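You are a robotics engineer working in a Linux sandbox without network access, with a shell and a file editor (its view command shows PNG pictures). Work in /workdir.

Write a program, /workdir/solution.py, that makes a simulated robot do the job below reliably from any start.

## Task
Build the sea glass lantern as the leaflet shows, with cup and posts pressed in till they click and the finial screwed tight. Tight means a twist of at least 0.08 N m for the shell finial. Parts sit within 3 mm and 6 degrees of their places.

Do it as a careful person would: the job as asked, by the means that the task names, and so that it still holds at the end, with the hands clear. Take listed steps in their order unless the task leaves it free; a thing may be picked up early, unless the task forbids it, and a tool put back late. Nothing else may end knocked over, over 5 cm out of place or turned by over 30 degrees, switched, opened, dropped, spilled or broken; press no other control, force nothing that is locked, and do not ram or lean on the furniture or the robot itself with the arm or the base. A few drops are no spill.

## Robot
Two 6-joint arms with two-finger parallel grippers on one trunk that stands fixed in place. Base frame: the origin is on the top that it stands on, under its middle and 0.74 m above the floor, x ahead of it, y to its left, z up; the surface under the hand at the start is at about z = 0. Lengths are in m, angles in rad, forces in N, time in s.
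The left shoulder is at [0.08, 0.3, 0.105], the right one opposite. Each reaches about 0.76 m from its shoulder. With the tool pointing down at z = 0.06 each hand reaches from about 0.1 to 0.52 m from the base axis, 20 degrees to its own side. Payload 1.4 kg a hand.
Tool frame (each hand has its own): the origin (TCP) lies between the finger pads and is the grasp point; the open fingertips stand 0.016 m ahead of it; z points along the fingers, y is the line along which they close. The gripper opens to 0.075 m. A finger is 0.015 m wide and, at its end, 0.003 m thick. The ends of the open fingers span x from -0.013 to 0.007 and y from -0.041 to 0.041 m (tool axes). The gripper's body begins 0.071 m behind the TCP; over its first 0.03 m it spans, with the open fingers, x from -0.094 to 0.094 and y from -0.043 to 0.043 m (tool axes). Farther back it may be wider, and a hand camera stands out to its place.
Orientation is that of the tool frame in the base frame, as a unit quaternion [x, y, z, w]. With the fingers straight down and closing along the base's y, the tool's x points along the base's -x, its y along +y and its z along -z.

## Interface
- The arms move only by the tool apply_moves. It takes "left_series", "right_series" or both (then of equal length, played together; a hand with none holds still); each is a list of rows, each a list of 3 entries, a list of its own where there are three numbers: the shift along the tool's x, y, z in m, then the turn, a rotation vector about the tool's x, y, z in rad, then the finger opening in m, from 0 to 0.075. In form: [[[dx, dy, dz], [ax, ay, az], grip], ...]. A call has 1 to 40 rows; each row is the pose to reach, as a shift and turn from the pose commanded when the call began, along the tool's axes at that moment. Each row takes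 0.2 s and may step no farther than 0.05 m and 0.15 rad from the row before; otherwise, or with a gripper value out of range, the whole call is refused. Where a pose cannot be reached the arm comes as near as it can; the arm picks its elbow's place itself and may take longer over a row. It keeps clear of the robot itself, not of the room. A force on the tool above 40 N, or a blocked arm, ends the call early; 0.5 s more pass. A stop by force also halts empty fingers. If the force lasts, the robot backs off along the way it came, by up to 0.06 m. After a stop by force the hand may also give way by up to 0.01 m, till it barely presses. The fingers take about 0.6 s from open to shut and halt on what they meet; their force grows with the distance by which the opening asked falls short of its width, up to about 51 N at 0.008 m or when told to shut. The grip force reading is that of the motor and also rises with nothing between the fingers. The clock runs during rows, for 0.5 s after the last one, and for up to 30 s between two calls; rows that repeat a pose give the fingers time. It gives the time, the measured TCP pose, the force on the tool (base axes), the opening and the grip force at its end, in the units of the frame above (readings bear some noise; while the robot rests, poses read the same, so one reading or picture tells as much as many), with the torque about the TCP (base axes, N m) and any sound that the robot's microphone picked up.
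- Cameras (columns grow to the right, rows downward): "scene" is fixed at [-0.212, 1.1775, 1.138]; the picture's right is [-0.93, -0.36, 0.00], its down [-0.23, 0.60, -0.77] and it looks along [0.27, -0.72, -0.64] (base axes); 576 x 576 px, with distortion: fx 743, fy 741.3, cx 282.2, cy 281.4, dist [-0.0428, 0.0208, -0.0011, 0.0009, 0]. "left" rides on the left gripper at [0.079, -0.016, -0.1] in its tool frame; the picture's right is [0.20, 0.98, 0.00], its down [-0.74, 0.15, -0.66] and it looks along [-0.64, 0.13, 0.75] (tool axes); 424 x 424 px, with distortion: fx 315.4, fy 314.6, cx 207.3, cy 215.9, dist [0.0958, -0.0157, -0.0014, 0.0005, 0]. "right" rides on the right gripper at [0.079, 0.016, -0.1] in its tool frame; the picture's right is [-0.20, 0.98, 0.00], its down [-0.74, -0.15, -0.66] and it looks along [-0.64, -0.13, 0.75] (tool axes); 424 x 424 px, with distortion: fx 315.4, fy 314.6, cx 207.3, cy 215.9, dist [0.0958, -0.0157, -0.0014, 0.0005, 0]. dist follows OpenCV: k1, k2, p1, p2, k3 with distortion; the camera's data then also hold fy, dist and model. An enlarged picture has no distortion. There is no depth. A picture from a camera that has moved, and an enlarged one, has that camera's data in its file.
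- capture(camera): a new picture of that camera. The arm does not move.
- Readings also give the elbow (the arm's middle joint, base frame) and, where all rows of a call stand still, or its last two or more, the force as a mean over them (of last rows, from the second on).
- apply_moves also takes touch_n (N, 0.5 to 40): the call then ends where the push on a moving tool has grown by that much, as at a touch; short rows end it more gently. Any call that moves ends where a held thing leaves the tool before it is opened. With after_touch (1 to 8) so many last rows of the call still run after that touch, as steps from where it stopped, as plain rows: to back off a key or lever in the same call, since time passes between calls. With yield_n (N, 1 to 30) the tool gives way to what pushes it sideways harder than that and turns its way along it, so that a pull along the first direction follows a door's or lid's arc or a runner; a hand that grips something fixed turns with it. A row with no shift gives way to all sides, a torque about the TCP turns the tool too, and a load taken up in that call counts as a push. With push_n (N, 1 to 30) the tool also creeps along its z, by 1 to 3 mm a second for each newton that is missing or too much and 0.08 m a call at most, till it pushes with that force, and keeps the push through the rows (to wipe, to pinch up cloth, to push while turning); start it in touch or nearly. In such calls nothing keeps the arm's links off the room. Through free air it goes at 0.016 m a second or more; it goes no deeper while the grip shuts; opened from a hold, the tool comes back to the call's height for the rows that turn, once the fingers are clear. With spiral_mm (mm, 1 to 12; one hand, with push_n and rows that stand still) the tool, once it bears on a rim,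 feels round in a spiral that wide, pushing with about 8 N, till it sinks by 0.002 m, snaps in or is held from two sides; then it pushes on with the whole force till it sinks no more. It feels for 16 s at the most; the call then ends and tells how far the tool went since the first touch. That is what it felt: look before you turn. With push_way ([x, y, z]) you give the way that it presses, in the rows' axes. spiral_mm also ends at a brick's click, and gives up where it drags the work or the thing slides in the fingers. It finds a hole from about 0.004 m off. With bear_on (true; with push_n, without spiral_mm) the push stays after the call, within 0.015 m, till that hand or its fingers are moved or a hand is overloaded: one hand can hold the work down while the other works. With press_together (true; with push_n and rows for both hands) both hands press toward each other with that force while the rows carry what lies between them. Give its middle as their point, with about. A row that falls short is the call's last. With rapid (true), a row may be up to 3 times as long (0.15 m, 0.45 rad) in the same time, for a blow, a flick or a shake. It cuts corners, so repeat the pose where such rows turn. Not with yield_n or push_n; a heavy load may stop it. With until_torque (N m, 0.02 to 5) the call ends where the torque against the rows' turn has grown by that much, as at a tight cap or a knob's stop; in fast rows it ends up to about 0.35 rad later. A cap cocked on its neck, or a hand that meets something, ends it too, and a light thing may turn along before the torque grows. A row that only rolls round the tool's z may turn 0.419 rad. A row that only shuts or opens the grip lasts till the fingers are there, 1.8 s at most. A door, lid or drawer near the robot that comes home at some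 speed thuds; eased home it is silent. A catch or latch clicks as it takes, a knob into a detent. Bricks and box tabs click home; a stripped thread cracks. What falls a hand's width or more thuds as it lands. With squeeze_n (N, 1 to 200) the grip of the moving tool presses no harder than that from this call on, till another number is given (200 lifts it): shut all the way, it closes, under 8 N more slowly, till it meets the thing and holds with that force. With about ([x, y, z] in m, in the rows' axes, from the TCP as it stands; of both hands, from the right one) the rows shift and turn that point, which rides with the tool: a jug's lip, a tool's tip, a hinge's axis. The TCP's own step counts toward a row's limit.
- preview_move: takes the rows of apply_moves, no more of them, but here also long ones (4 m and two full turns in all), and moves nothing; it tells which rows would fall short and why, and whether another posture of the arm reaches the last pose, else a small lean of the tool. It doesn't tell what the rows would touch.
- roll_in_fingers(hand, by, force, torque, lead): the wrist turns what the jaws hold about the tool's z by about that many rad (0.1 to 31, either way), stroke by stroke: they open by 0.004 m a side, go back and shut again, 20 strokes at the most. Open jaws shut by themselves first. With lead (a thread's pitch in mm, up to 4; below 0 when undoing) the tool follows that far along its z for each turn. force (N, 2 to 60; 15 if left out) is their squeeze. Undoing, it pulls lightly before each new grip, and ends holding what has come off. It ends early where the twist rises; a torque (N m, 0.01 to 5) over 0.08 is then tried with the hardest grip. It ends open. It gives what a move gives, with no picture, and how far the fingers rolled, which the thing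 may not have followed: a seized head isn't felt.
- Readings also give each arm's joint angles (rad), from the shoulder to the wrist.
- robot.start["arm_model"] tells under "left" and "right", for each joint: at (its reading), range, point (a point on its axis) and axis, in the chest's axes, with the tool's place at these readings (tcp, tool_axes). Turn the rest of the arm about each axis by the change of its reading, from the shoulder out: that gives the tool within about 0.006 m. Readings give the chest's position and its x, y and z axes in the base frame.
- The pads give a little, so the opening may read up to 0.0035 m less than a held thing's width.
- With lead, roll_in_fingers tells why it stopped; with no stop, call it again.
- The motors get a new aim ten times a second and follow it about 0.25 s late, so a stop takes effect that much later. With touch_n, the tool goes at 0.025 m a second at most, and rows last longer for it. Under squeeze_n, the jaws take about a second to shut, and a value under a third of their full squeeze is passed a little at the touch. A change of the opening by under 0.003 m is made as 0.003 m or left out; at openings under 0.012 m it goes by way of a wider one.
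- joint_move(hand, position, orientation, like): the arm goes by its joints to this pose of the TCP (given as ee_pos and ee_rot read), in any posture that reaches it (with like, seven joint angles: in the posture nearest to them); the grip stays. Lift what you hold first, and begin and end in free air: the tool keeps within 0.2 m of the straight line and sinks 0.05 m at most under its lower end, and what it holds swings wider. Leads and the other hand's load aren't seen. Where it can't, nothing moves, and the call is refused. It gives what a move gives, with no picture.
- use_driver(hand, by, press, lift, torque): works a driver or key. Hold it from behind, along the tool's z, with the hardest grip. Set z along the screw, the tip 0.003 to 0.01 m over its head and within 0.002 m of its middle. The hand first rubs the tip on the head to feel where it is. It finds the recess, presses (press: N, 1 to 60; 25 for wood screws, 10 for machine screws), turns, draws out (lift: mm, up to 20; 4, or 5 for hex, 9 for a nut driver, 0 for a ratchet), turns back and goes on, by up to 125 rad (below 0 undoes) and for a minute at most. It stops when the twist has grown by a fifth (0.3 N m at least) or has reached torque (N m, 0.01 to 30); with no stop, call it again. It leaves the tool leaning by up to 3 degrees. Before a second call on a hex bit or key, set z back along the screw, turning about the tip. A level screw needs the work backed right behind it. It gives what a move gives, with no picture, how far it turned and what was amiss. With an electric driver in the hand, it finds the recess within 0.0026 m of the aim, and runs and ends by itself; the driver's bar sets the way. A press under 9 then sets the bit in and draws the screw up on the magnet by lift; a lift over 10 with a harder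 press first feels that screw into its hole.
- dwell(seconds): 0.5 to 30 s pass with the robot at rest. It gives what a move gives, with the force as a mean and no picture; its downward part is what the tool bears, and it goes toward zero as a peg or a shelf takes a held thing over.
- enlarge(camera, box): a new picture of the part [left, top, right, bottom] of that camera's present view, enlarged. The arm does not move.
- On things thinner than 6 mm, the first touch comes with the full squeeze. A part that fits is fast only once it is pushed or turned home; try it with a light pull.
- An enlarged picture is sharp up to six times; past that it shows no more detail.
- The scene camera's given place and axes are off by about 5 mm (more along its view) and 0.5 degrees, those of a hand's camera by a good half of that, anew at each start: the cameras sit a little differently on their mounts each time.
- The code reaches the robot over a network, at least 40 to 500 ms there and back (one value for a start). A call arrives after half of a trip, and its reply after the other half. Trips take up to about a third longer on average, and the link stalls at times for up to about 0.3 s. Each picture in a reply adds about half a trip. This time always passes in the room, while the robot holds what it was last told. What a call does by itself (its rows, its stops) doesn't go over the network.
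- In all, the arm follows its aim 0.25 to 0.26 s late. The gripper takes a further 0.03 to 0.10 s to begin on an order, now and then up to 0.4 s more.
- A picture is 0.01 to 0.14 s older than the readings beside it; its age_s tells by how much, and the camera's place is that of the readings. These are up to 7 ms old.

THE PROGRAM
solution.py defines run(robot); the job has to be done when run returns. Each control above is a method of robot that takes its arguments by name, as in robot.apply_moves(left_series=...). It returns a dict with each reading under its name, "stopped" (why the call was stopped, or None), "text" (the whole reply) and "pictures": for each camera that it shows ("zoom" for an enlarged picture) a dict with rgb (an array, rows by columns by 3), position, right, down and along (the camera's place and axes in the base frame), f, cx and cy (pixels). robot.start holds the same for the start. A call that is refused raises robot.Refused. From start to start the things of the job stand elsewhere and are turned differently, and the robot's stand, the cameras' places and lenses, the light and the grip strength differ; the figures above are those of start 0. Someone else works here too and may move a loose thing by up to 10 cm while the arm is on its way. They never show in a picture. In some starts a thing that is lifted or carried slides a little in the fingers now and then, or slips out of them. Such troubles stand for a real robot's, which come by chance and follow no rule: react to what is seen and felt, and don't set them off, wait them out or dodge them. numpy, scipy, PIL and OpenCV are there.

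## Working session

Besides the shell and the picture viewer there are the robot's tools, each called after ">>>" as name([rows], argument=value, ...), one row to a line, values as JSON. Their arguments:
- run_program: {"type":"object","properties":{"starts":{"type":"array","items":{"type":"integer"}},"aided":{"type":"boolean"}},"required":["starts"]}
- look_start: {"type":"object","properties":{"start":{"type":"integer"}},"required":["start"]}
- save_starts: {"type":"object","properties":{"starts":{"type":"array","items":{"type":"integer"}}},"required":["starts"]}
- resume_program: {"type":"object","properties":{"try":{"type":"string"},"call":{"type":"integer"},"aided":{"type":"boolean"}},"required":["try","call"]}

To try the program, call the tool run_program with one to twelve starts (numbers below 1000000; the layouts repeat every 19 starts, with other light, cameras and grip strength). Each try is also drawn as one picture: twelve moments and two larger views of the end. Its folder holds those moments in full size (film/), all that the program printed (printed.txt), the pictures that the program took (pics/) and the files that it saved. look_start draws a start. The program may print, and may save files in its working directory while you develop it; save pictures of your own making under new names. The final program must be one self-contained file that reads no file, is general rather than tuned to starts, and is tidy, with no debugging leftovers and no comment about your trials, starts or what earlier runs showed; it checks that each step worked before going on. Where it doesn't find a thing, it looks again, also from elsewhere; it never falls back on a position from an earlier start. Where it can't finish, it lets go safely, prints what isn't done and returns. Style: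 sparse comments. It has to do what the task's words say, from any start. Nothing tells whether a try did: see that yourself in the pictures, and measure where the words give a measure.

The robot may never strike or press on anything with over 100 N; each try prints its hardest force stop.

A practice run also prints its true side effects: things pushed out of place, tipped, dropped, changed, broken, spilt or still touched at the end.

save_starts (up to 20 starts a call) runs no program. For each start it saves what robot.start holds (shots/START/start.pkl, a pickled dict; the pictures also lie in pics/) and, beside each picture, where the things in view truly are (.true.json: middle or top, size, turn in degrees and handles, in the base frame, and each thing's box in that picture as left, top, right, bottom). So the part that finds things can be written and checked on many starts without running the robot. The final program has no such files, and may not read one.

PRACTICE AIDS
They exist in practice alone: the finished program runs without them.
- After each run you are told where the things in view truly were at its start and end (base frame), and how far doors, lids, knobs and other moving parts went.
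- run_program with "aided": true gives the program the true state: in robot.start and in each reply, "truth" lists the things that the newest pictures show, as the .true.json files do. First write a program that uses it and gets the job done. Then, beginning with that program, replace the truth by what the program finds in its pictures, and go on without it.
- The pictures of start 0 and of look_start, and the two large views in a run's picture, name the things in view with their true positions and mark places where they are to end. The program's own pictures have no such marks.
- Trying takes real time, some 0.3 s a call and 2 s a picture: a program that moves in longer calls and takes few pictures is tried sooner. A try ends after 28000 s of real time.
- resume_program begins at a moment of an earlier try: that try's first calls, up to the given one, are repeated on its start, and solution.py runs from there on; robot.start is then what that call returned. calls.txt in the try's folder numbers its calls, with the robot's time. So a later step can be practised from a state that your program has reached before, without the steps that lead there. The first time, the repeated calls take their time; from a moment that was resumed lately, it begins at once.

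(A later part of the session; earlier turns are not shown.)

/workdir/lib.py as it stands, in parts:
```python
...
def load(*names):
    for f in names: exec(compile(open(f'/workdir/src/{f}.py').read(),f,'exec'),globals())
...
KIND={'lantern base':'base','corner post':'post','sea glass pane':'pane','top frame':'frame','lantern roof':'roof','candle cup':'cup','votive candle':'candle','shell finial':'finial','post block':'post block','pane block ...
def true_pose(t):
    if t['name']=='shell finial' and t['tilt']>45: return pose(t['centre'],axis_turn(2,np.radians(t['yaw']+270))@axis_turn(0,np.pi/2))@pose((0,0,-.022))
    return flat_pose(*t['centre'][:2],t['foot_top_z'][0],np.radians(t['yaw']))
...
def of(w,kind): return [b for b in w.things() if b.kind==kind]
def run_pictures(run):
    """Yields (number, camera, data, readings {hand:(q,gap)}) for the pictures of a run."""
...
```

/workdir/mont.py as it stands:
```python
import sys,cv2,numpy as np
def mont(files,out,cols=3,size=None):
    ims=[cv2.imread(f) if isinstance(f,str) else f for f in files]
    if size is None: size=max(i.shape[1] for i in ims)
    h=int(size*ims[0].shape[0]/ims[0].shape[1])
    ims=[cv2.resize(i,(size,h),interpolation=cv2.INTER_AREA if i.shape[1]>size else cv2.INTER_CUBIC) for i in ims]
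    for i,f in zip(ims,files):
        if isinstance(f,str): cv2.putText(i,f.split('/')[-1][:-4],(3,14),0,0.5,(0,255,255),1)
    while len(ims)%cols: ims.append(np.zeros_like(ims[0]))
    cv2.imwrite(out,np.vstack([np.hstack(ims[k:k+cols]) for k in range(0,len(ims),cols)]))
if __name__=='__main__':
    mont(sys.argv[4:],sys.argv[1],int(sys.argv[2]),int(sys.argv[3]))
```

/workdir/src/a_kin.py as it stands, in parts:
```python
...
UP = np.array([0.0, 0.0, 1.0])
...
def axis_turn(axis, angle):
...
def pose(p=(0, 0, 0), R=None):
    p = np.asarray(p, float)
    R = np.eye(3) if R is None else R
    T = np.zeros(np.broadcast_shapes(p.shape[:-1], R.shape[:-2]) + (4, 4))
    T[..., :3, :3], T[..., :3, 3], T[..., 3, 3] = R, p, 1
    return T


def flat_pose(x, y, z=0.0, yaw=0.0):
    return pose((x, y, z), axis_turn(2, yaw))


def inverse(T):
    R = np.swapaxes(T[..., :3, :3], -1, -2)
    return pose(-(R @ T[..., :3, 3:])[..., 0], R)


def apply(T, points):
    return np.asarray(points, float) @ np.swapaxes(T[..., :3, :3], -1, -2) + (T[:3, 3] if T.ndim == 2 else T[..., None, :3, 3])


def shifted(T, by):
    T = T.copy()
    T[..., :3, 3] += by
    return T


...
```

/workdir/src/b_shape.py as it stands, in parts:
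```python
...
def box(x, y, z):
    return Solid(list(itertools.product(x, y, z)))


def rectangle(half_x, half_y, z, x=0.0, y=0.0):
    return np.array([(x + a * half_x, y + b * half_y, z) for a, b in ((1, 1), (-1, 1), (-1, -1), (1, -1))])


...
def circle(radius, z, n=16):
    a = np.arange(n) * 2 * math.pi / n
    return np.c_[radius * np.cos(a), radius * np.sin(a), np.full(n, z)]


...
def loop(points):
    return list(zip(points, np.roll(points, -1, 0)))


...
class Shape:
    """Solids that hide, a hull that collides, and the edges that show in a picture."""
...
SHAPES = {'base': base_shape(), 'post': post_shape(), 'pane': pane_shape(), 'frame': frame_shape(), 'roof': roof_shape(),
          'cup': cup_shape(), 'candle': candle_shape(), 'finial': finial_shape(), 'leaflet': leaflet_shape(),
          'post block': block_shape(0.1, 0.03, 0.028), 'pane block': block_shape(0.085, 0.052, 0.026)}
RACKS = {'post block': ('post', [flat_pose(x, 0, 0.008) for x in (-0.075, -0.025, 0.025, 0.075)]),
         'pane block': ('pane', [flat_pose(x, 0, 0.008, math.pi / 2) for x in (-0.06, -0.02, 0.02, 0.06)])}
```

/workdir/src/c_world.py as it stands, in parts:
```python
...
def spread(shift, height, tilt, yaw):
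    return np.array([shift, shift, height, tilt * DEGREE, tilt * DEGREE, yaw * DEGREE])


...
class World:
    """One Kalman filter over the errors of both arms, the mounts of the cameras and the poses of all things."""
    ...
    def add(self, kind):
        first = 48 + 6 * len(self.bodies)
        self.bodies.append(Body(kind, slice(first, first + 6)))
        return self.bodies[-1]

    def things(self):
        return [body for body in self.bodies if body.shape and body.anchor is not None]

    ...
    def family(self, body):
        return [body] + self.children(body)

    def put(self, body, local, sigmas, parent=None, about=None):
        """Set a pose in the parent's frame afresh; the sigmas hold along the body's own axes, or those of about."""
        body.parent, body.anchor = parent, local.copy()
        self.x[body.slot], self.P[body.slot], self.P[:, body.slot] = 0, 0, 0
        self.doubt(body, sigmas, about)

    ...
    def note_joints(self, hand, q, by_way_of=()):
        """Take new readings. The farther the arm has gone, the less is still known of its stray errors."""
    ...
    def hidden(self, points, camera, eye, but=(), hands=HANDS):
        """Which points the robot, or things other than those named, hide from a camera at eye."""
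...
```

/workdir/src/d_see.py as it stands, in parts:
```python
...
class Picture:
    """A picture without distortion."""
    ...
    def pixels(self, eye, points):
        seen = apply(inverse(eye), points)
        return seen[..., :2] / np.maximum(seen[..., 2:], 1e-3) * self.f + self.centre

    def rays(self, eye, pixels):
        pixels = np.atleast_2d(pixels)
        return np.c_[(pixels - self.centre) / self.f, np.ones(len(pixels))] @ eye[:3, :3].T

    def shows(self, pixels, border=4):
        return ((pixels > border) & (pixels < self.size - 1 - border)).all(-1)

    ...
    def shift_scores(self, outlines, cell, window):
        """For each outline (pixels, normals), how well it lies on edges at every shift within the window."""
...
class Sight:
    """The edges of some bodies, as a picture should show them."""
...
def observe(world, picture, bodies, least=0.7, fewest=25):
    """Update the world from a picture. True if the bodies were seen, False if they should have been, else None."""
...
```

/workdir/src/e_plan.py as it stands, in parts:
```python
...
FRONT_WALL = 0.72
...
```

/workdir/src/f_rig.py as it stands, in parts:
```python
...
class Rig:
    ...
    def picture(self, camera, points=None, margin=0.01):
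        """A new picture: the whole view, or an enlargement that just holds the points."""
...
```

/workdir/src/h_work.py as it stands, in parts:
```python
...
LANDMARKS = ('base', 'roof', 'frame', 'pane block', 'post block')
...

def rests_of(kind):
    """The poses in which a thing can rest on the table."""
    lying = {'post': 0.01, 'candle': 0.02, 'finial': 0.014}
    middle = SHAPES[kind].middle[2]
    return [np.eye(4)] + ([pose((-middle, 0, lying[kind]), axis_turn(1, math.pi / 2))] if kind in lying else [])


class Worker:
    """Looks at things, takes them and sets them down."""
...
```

View /workdir/pics/v.png

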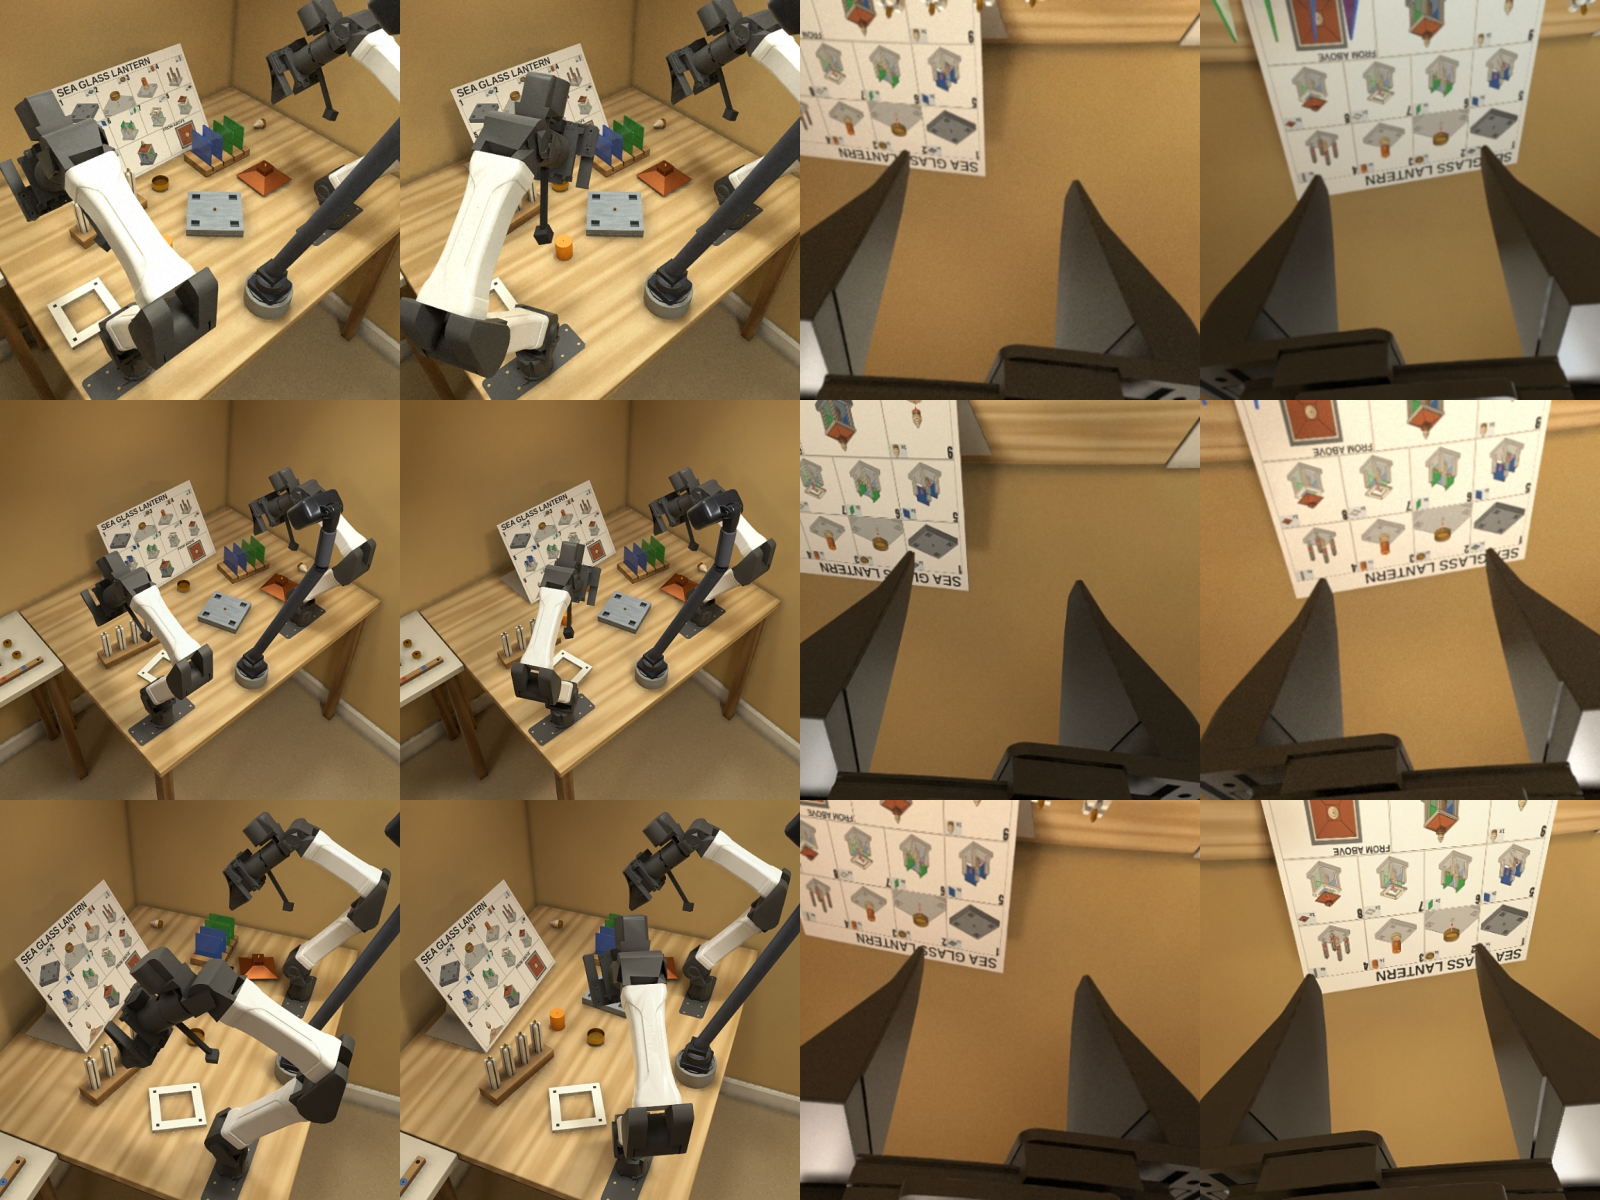

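```bash
cd /workdir && cat >> lib.py <<'E'
LAYOUT={}
def layout(s):
    """kind -> true pose at the start of layout s%19, from all truth on file."""
    import json
    s%=19
    if s not in LAYOUT:
        ts=[t for c in ('scene','left','right') for t in json.load(open(f'/workdir/shots/{s}/pics/000_{c}.true.json'))['things']]
        for f in glob.glob(f'/workdir/runs/018_start{s+19}/survey.pkl'): ts+=[t for p in pickle.load(open(f,'rb'))['pics'] for t in p['truth'] or []]
        L={}
        for t in ts:
            kind=KIND.get(t['name'],'leaflet' if t['name']=='lantern leaflet' else None)
            if kind and kind not in L and kind not in('post','pane'): L[kind]=true_pose(t) if kind!='leaflet' else flat_pose(*t['centre'][:2],0,np.radians(t['yaw']+90))
        LAYOUT[s]=L
    return LAYOUT[s]
def fill(w,s,sig=None):
    for kind,T in layout(s).items():
        b=w.add(kind); w.put(b,T,spread(.0007,.0002,.1,.5) if sig is None else sig,about=flat_pose(*T[:3,3]))
        if kind in RACKS:
            for L in RACKS[kind][1]: w.put(w.add(RACKS[kind][0]),L,spread(.0003,.0002,.2,.3),b)
def start_of(run):
    import json
    run=glob.glob('/workdir/runs/'+run)[0]; s=int(run.split('start')[-1])
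    return pickle.load(open(f'/workdir/shots/{s}/start.pkl','rb')) if s<19 else pickle.load(open(run+'/survey.pkl','rb'))['start']
E
cat > t_col.py <<'E'
exec(open('lib.py').read())
rows=collections.defaultdict(list)
GRID=np.array(list(itertools.product(np.arange(0,0.6,0.02),np.arange(-0.46,0.4,0.02),[0])))
def sample(w,pic,tag):
    cam=pic.camera; eye=w.pose(w.cameras[cam]); lg=np.log(cv2.GaussianBlur(pic.rgb.astype(np.float32),(0,0),0.7)+6)
    feat=np.dstack([lg[...,0]-lg[...,1],lg[...,2]-lg[...,1],lg[...,1]])
    def at(P,but=()):
        px=pic.pixels(eye,P); ok=pic.shows(px)&(apply(inverse(eye),P)[:,2]>0.05); ok[ok]=~w.hidden(P[ok],cam,eye[:3,3],but); px=px[ok].round().astype(int); return feat[px[:,1],px[:,0]]
    wood=at(GRID+0.001*UP)
    if len(wood)<30: return
    ref=np.median(wood,0); rows['wood',tag].append(wood[np.random.choice(len(wood),200)]-ref); rows['ref',tag].append(ref[None])
    for n,b in enumerate(w.things()):
        T=w.pose(b); P=b.shape.skin; P=b.shape.middle+(P-b.shape.middle)*(0.8 if b.kind not in('frame','leaflet') else 0.98)
        if b.kind=='frame': P=circle(0.058,0.012,60)
        if b.kind=='leaflet': P=np.array([(x*0.0965,y,(x+1)*0.1325+0.002) for x in np.linspace(-.9,.9,12) for y in np.linspace(-.19,.19,20)])
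        f=at(apply(T,P),[b]); kind=b.kind
        if len(f)>40:
            f=f[np.random.choice(len(f),100)]-ref
            if kind=='pane': kind='blue' if np.median(f[:,1])>0.5 else 'green'
            rows[kind,tag].append(f)
for s in range(29):
    st=pickle.load(open(f'shots/{s}/start.pkl','rb')) if s<19 else start_of(f'018_start{s}')
    w=World(st); fill(w,s); pics=[(st['pictures']['scene'],None)] if s<19 else [(p['data'],p) for p in pickle.load(open(f'runs/018_start{s}/survey.pkl','rb'))['pics'] if p['cam']=='scene' and not p['zoom']][:2]
    for d,p in pics:
        if p: w.q=dict(p['q'])
        pic=Picture('scene',d)
        for kind in LANDMARKS:
            for b in of(w,kind): observe(w,pic,w.family(b),0.7,25)
        sample(w,pic,'scene')
for run in sorted(glob.glob('runs/01[23]_*')):
    run=run[5:]; s=int(run.split('start')[-1]); w=World(start_of(run)); fill(w,s)
    for n,cam,d,state in run_pictures(run):
        if n>12: break
        for h,(q,g) in state.items(): w.note_joints(h,q); w.gap[h]=g
        pic=Picture(cam,d)
        for kind in LANDMARKS:
            for b in of(w,kind): observe(w,pic,w.family(b),0.8,110)
        if cam!='scene': sample(w,pic,'hand')
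pickle.dump(dict(rows),open('colours.pkl','wb'))
np.set_printoptions(precision=2,suppress=True)
for key in sorted(rows):
    a=np.vstack(rows[key]); print('%-11s%-6s%3d'%(*key,len(rows[key])),*[np.percentile(a[:,c],(10,30,50,70,90)) for c in range(3)])
E
time OMP_NUM_THREADS=1 python3 t_col.py
```

```text
base       hand  131 [-0.23 -0.22 -0.21 -0.2  -0.19] [0.33 0.35 0.36 0.38 0.4 ] [-0.49 -0.07 -0.01  0.04  0.1 ]
base       scene  36 [-0.22 -0.22 -0.21 -0.2  -0.19] [0.33 0.34 0.37 0.38 0.39] [-0.39 -0.03  0.02  0.06  0.1 ]
blue       hand   65 [-0.53 -0.42 -0.38 -0.34 -0.21] [0.59 0.73 0.8  0.85 0.9 ] [-1.01 -0.9  -0.81 -0.74 -0.61]
blue       scene  51 [-0.44 -0.37 -0.33 -0.24 -0.15] [0.58 0.67 0.74 0.79 0.84] [-1.02 -0.95 -0.88 -0.83 -0.76]
candle     hand   31 [0.19 0.37 0.4  0.42 0.44] [-1.32 -1.21 -1.12 -0.96 -0.54] [-0.82 -0.67 -0.55 -0.4   0.02]
candle     scene  29 [0.15 0.19 0.26 0.37 0.41] [-1.26 -1.02 -0.69 -0.45 -0.34] [-0.67 -0.48 -0.14  0.01  0.08]
cup        hand   56 [0.19 0.25 0.27 0.29 0.38] [-1.56 -1.4  -1.24 -1.06 -0.81] [-1.52 -0.96 -0.63 -0.56 -0.47]
cup        scene  34 [-0.17  0.09  0.17  0.23  0.28] [-1.3  -1.06 -0.86 -0.69  0.17] [-1.08 -0.71 -0.55 -0.31  0.39]
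finial     hand   49 [-0.11 -0.07 -0.03  0.08  0.28] [-1.2  -0.13  0.09  0.17  0.21] [-0.87 -0.52 -0.07  0.19  0.32]
finial     scene  31 [-0.1  -0.07 -0.04  0.01  0.2 ] [-0.68  0.04  0.12  0.15  0.19] [-0.78 -0.3  -0.03  0.17  0.31]
frame      hand   39 [-0.23 -0.19 -0.16 -0.15 -0.13] [0.23 0.26 0.27 0.29 0.32] [0.2  0.31 0.35 0.41 0.47]
frame      scene  16 [-0.19 -0.18 -0.16 -0.14 -0.13] [0.22 0.25 0.26 0.29 0.31] [0.23 0.3  0.36 0.4  0.49]
green      hand   30 [-0.93 -0.77 -0.48 -0.11  0.01] [-0.61 -0.44 -0.23  0.18  0.44] [-0.72 -0.56 -0.5  -0.43 -0.33]
green      scene  90 [-0.92 -0.76 -0.54 -0.14  0.02] [-0.62 -0.55 -0.43 -0.25  0.33] [-0.75 -0.66 -0.61 -0.55 -0.5 ]
leaflet    hand    3 [-0.15 -0.14 -0.13 -0.13 -0.11] [0.21 0.26 0.27 0.27 0.28] [-0.3   0.08  0.21  0.24  0.27]
leaflet    scene  10 [-0.15 -0.13 -0.12 -0.11  0.04] [-0.07  0.24  0.27  0.28  0.29] [-0.48 -0.17  0.09  0.18  0.24]
pane block hand   48 [0.06 0.09 0.13 0.17 0.19] [-0.29 -0.24 -0.17 -0.12 -0.05] [-0.92 -0.76 -0.58 -0.33 -0.18]
pane block scene  35 [0.03 0.07 0.09 0.12 0.17] [-0.26 -0.15 -0.11 -0.08  0.04] [-0.84 -0.56 -0.4  -0.29 -0.18]
post       hand   98 [-0.09 -0.08 -0.07 -0.05 -0.02] [0.08 0.12 0.15 0.17 0.19] [-0.71 -0.37 -0.2  -0.07  0.03]
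post       scene 115 [-0.09 -0.07 -0.05 -0.03 -0.  ] [0.03 0.09 0.12 0.15 0.19] [-0.68 -0.42 -0.26 -0.13  0.02]
post block hand   37 [0.05 0.07 0.1  0.18 0.2 ] [-0.29 -0.25 -0.11 -0.08 -0.04] [-0.87 -0.71 -0.49 -0.3  -0.19]
post block scene  34 [0.04 0.06 0.07 0.09 0.17] [-0.25 -0.09 -0.06 -0.04 -0.  ] [-0.77 -0.57 -0.39 -0.27 -0.17]
ref        hand  166 [0.19 0.22 0.23 0.25 0.27] [-0.47 -0.45 -0.42 -0.4  -0.38] [4.92 5.02 5.08 5.13 5.21]
ref        scene  39 [0.19 0.2  0.22 0.24 0.25] [-0.44 -0.43 -0.41 -0.39 -0.37] [4.96 5.   5.03 5.07 5.16]
roof       hand   71 [0.1  0.35 0.42 0.48 0.57] [-0.66 -0.43 -0.3  -0.22 -0.  ] [-1.26 -0.99 -0.78 -0.34  0.14]
roof       scene  39 [0.27 0.38 0.46 0.51 0.58] [-0.7  -0.51 -0.38 -0.26 -0.14] [-1.34 -1.08 -0.88 -0.54 -0.09]
wood       hand  166 [-0.05 -0.01  0.    0.01  0.04] [-0.07 -0.03  0.    0.02  0.1 ] [-0.37 -0.09  0.    0.07  0.16]
wood       scene  39 [-0.06 -0.01  0.    0.02  0.05] [-0.08 -0.03 -0.    0.03  0.13] [-0.49 -0.14  0.    0.09  0.18]
real	0m54.490s
user	0m50.632s
sys	0m1.802s
```

```bash
cd /workdir && cat > src/d_spot.py <<'E'


# ---------------------------------------------------------------- spotting things that are not yet known

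# Colours as log red/green, log blue/green and log green, beside those of the table's wood: middle and spread.
WOOD = np.array([0.23, -0.42, 5.05])
COLOURS = {'wood': ((0, 0, -0.1), (0.035, 0.055, 0.35)), 'slate': ((-0.21, 0.36, 0), (0.04, 0.05, 0.25)),
           'white': ((-0.15, 0.27, 0.25), (0.05, 0.06, 0.2)), 'shell': ((-0.07, 0.15, -0.15), (0.04, 0.05, 0.35)),
           'copper': ((0.45, -0.35, -0.7), (0.1, 0.2, 0.5)), 'wax': ((0.32, -0.85, -0.3), (0.1, 0.35, 0.35)),
           'brass': ((0.22, -1.05, -0.65), (0.09, 0.35, 0.45)), 'blue': ((-0.35, 0.76, -0.85), (0.12, 0.14, 0.25)),
           'green': ((-0.6, -0.4, -0.55), (0.28, 0.22, 0.25))}
# For each kind its colours, and the width and height of the patch that they make.
PATCHES = {'base': (('slate',), 0.04, 0.02), 'roof': (('copper',), 0.03, 0.02), 'pane block': (('blue', 'green'), 0.05, 0.06),
           'leaflet': (('white',), 0.12, 0.13), 'candle': (('wax',), 0.015, 0.025), 'cup': (('brass',), 0.015, 0.015),
           'frame': (('white',), 0.05, 0.01), 'post block': (('shell', 'white'), 0.05, 0.07),
           'finial': (('shell', 'white', 'brass'), 0.012, 0.014), 'post': (('shell', 'white'), 0.025, 0.01),
           'pane': (('blue', 'green'), 0.03, 0.003)}
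CELL = 0.005
FLOOR_GRID = np.stack(np.meshgrid(np.arange(-0.1, 1.1, CELL), np.arange(-0.9, 0.6, CELL), [0.0]), -1)[:, :, 0]
TABLE = Shape([box((-0.4, 0.4), (-0.5, 0.5), (-0.03, 0))], loop(rectangle(0.4, 0.5, 0)))


def tints(picture, pixels):
    logs = np.log(picture.tone ** 2 + 2)
    red, green, blue = np.moveaxis(cv2.remap(logs, pixels.astype(np.float32), None, cv2.INTER_LINEAR, borderMode=cv2.BORDER_REPLICATE), -1, 0)
    return np.stack([red - green, blue - green, green], -1)


def likeness(tint, colours):
    """How surely the tints are of one of the colours rather than of bare wood or anything else."""
    def odds(colour):
        middle, width = COLOURS[colour]
        return np.exp(-0.5 * (((tint - middle) / width) ** 2).sum(-1))

    best = np.max([odds(colour) for colour in colours], 0)
    return best / (best + odds('wood') + 0.03)


class Scan:
    """The colours of a picture, laid out on the plane of the table; what is known there is blanked."""

    def __init__(self, world, picture):
        self.world, self.picture = world, picture
        eye = world.pose(world.cameras[picture.camera])
        self.eye, pixels = eye[:3, 3], picture.pixels(eye, FLOOR_GRID)
        self.shown = picture.shows(pixels, 1) & (apply(inverse(eye), FLOOR_GRID)[..., 2] > 0.05)
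        self.tint = tints(picture, np.clip(pixels, 0, picture.size))
        bare = self.bare() & (FLOOR_GRID[..., 0] < FRONT_WALL) & (FLOOR_GRID[..., 1] > world.wall)
        wood = self.tint[bare & (np.abs(self.tint - WOOD) < (0.13, 0.15, 0.7)).all(-1)]
        self.wood = np.median(wood, 0) if len(wood) > 200 else WOOD

    def bare(self):
        coarse = self.shown[::2, ::2].copy()
        coarse[coarse] = ~self.world.hidden(FLOOR_GRID[::2, ::2][coarse] + 0.001 * UP, self.picture.camera, self.eye)
        return self.shown & (cv2.erode(cv2.resize(coarse.astype(np.uint8), self.shown.shape[::-1], interpolation=cv2.INTER_NEAREST), np.ones((3, 3))) > 0)

    def patches(self, kind, bare, count=4):
        """The middles of the patches on the table that have the colours and the size of a kind of thing, the best first."""
        colours, width, height = PATCHES[kind]
        like = np.zeros(bare.shape, np.float32)
        like[bare] = likeness(self.tint[bare] - self.wood, colours)
        score = cv2.GaussianBlur(like, (0, 0), width / CELL) - 0.8 * cv2.GaussianBlur(like, (0, 0), 2 * width / CELL)
        middles = self.eye + (FLOOR_GRID - self.eye) * (1 - height / self.eye[2])
        peaks = (score >= cv2.dilate(score, np.ones((int(width / CELL) * 2 + 1,) * 2))) & (score > 0.04)
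        peaks &= (middles[..., 0] < FRONT_WALL) & (np.abs(middles[..., 1]) < 0.6)
        order = np.argsort(-score[peaks])[:count]
        self.scores = score[peaks][order]  # DEBUG
        return middles[peaks][order]

    def colour_share(self, bodies, colours):
        """How much of what shows of the bodies has one of the colours."""
        world = self.world
        points = np.vstack([apply(world.pose(body), 0.9 * body.shape.skin + 0.1 * body.shape.middle) for body in bodies])
        pixels = self.picture.pixels(world.pose(world.cameras[self.picture.camera]), points)
        pixels = pixels[self.picture.shows(pixels) & ~world.hidden(points, self.picture.camera, self.eye, bodies)]
        return likeness(tints(self.picture, pixels[None])[0] - self.wood, colours).mean() if len(pixels) > 20 else 0.0


def rests_of(kind):
    """The poses in which a thing can rest on the table, with its middle over the origin."""
    lying = {'post': 0.01, 'candle': 0.02, 'finial': 0.014}
    middle = SHAPES[kind].middle[2]
    return [np.eye(4)] + ([pose((-middle, 0, lying[kind]), axis_turn(1, math.pi / 2))] if kind in lying else [])


def match(world, picture, body, spot, reach, rests):
    """Put a body in the resting pose near a spot in which its edges meet the picture's best. Gives how well they do."""
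    eye = world.pose(world.cameras[picture.camera])
    scale = picture.f / np.linalg.norm(spot - eye[:3, 3])
    cell = min((1, 1.5, 2, 3, 4, 6), key=lambda cell: abs(cell - body.shape.radius * scale / 30))
    step = 2.5 * cell / (body.shape.radius * scale)
    poses, outlines = [], []
    for rest in rests:
        period = max(body.shape.period, step) if rest[2, 2] else 2 * math.pi
        for yaw in np.linspace(0, period, int(period / step + 0.999), endpoint=False):
            poses.append(flat_pose(*spot[:2], 0, yaw) @ rest)
            world.put(body, poses[-1], np.zeros(6))
            sight = Sight(world, picture, world.family(body), 3 * cell)
            outlines.append((sight.pixels, sight.normals))
    scores, shifts = picture.shift_scores(outlines, cell, reach * scale)
    counts = np.array([len(pixels) for pixels, _ in outlines])
    scores *= (counts / max(counts.max(), 1))[:, None, None] ** 0.3
    k, row, column = np.unravel_index(scores.argmax(), scores.shape)
    ray = picture.rays(eye, picture.pixels(eye, spot) + shifts[row, column])[0]
    moved = eye[:3, 3] + ray * (spot[2] - eye[2, 3]) / min(ray[2], -1e-3)
    world.put(body, shifted(poses[k], moved - spot), spread(0.05, 0.0002, 0.1, 8), about=flat_pose(*moved[:2]))
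    return scores.max()
E
python3 - <<'E'
def sub(f,a,b,n=1):
    s=open(f).read(); assert a in s,(f,a); open(f,'w').write(s.replace(a,b,n))
sub('/workdir/src/h_work.py','''def rests_of(kind):
    """The poses in which a thing can rest on the table."""
    lying = {'post': 0.01, 'candle': 0.02, 'finial': 0.014}
    middle = SHAPES[kind].middle[2]
    return [np.eye(4)] + ([pose((-middle, 0, lying[kind]), axis_turn(1, math.pi / 2))] if kind in lying else [])


''','')
E
cat > t_seed.py <<'E'
exec(open('lib.py').read())
np.set_printoptions(precision=2,suppress=True,linewidth=200)
ORDER=['base','roof','pane block','leaflet','candle','cup','frame','post block','finial']
for s in range(19,29):
    S=pickle.load(open(f'runs/018_start{s}/survey.pkl','rb')); w=World(S['start']); p=S['pics'][0]; w.q=dict(p['q']); pic=Picture('scene',p['data']); L=layout(s); line_=''
    t=time.time(); scan=Scan(w,pic)
    for kind in ORDER:
        seeds=scan.patches(kind,scan.bare(),6); T=L.get(kind,flat_pose(.61,-.05)); c=apply(T,SHAPES[kind].middle)
        d=np.linalg.norm(seeds[:,:2]-c[:2],axis=1); k=d.argmin() if len(d) else None
        b=w.add(kind); w.put(b,T,spread(.001,.0002,.1,1))
        if kind in RACKS:
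            for R in RACKS[kind][1]: w.put(w.add(RACKS[kind][0]),R,spread(.0003,.0002,.2,.3),b)
        vis=1-w.hidden(apply(T,b.shape.skin),'scene',scan.eye,w.family(b)).mean()
        if kind in LANDMARKS: observe(w,pic,w.family(b),0.8,60)
        line_+='|%s v%.1f '%(kind[:4],vis)+('#%d/%d %3d %.2f'%(k,len(d),d[k]*1000,scan.scores[k]) if len(d) else '-            ')
    print(s,line_,'%.1fs'%(time.time()-t))
E
OMP_NUM_THREADS=1 python3 t_seed.py
```

```text
19 |base v1.0 #0/3   3 0.51|roof v1.0 #0/6   5 0.43|pane v1.0 #0/4  29 0.35|leaf v1.0 #0/1  56 0.41|cand v0.0 #4/6 141 0.11|cup v1.0 #0/6   1 0.49|fram v0.1 #0/1 318 0.08|post v0.7 #1/5  27 0.15|fini v1.0 #0/6 181 0.42 1.8s
20 |base v1.0 #0/6   6 0.51|roof v0.7 #0/4  32 0.43|pane v0.8 #0/3  15 0.28|leaf v1.0 #0/1  44 0.41|cand v1.0 #0/6   7 0.40|cup v1.0 #4/6 255 0.10|fram v1.0 #0/2   9 0.19|post v1.0 #2/6  14 0.12|fini v0.0 #2/6 295 0.41 1.5s
21 |base v1.0 #0/6   4 0.50|roof v1.0 #0/6  14 0.41|pane v1.0 #0/5   5 0.41|leaf v0.8 #0/1  38 0.39|cand v1.0 #0/6  11 0.45|cup v1.0 #0/6  14 0.48|fram v0.2 #0/1  61 0.05|post v0.2 #0/3  84 0.10|fini v1.0 #0/6   6 0.42 1.6s
22 |base v1.0 #0/6   7 0.52|roof v1.0 #0/3   9 0.48|pane v0.9 #0/2  35 0.16|leaf v1.0 #0/3   9 0.40|cand v1.0 #0/6   8 0.40|cup v1.0 #2/6  22 0.19|fram v0.9 #2/4  14 0.16|post v1.0 #4/6  22 0.13|fini v1.0 #4/6   5 0.34 1.5s
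23 |base v1.0 #0/5  17 0.50|roof v1.0 #0/6  48 0.48|pane v1.0 #0/6  21 0.45|leaf v0.7 #0/2  43 0.39|cand v0.0 #0/6 200 0.43|cup v1.0 #0/6  28 0.49|fram v0.8 #0/2  26 0.16|post v0.1 #2/4 175 0.07|fini v1.0 #1/6  31 0.39 1.8s
24 |base v1.0 #0/6  31 0.50|roof v0.8 #0/6  15 0.39|pane v1.0 #0/6  43 0.43|leaf v0.8 #0/2  63 0.42|cand v0.0 #0/6 186 0.45|cup v1.0 #0/6  22 0.49|fram v0.2 #1/5  51 0.09|post v0.6 #1/6  33 0.14|fini v1.0 #4/6  36 0.38 2.1s
25 |base v1.0 #0/4   5 0.51|roof v1.0 #0/5   8 0.49|pane v1.0 #0/4  44 0.16|leaf v1.0 #0/2  47 0.41|cand v1.0 #1/6   9 0.37|cup v1.0 #0/6   7 0.49|fram v0.3 #3/5  60 0.07|post v0.7 #2/6 240 0.25|fini v1.0 #1/6 485 0.45 1.7s
26 |base v0.2 #0/5  72 0.16|roof v1.0 #0/6  22 0.38|pane v0.8 #0/6  24 0.41|leaf v0.8 #0/1 180 0.30|cand v1.0 #0/6  36 0.45|cup v0.8 #0/6  26 0.41|fram v0.5 #1/3  38 0.15|post v1.0 #2/5   6 0.27|fini v0.0 #1/6 322 0.40 2.1s
27 |base v0.4 #0/6  15 0.26|roof v0.6 #0/5  37 0.25|pane v0.6 #0/6  10 0.41|leaf v0.8 #0/1 136 0.34|cand v1.0 #0/6  12 0.42|cup v0.0 #2/6 577 0.30|fram v0.9 #1/3  27 0.17|post v1.0 #1/4  26 0.23|fini v0.4 #0/6 340 0.45 2.0s
28 |base v0.0 #1/4 376 0.19|roof v1.0 #0/3  63 0.42|pane v0.7 #0/5  24 0.40|leaf v0.9 #0/2  65 0.36|cand v0.0 #3/6 151 0.15|cup v0.4 #1/6  25 0.19|fram v1.0 #1/3  10 0.17|post v0.6 #1/6  50 0.15|fini v1.0 #2/6  48 0.40 1.8s
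```

```bash
cd /workdir && ls && wc -l src/* && cat mk.sh
```

```text
__pycache__
b1.txt
b2.txt
cal005.pkl
colours.pkl
dev.py
e1.pkl
e2.pkl
lib.py
mk.sh
mont.py
old
pics
pnp.pkl
poses.pkl
rel_a.pkl
rel_b.pkl
runs
shots
solution.py
src
start0
sv.py
t_a.py
t_base.py
t_bundle.py
t_bundle2.py
t_bundle3.py
t_cal.py
t_calls.py
t_col.py
t_dims.py
t_feas.py
t_fin.py
t_fin2.py
t_fin3.py
t_fric.py
t_fric2.py
t_grip.py
t_kin.py
t_kin2.py
t_lag.py
t_model.py
t_pane.py
t_pnp.py
t_prof.py
t_ref.py
t_rel.py
t_rep.py
t_rep6.py
t_replay.py
t_seed.py
t_st.py
t_top.py
t_top2.py
t_z.py
tools_layouts.py
vw.py
   192 src/a_kin.py
   218 src/b_shape.py
   223 src/c_world.py
   208 src/d_see.py
   107 src/d_spot.py
   263 src/e_plan.py
   140 src/f_rig.py
   197 src/h_work.py
   203 src/i_build.py
   107 src/j_screw.py
    62 src/x_collect.py
    43 src/x_collect2.py
    20 src/x_collect3.py
    14 src/x_fin.py
    11 src/x_fric.py
    35 src/x_one.py
    40 src/x_pos.py
    36 src/x_rig.py
    19 src/x_seed.py
    18 src/x_settle.py
    17 src/x_survey.py
    13 src/x_two.py
    91 src/y_trace.py
  2277 total
#!/bin/sh
cd /workdir; cat src/[a-m]_*.py src/y_trace.py "$@" > solution.py; python3 -m py_compile solution.py
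```

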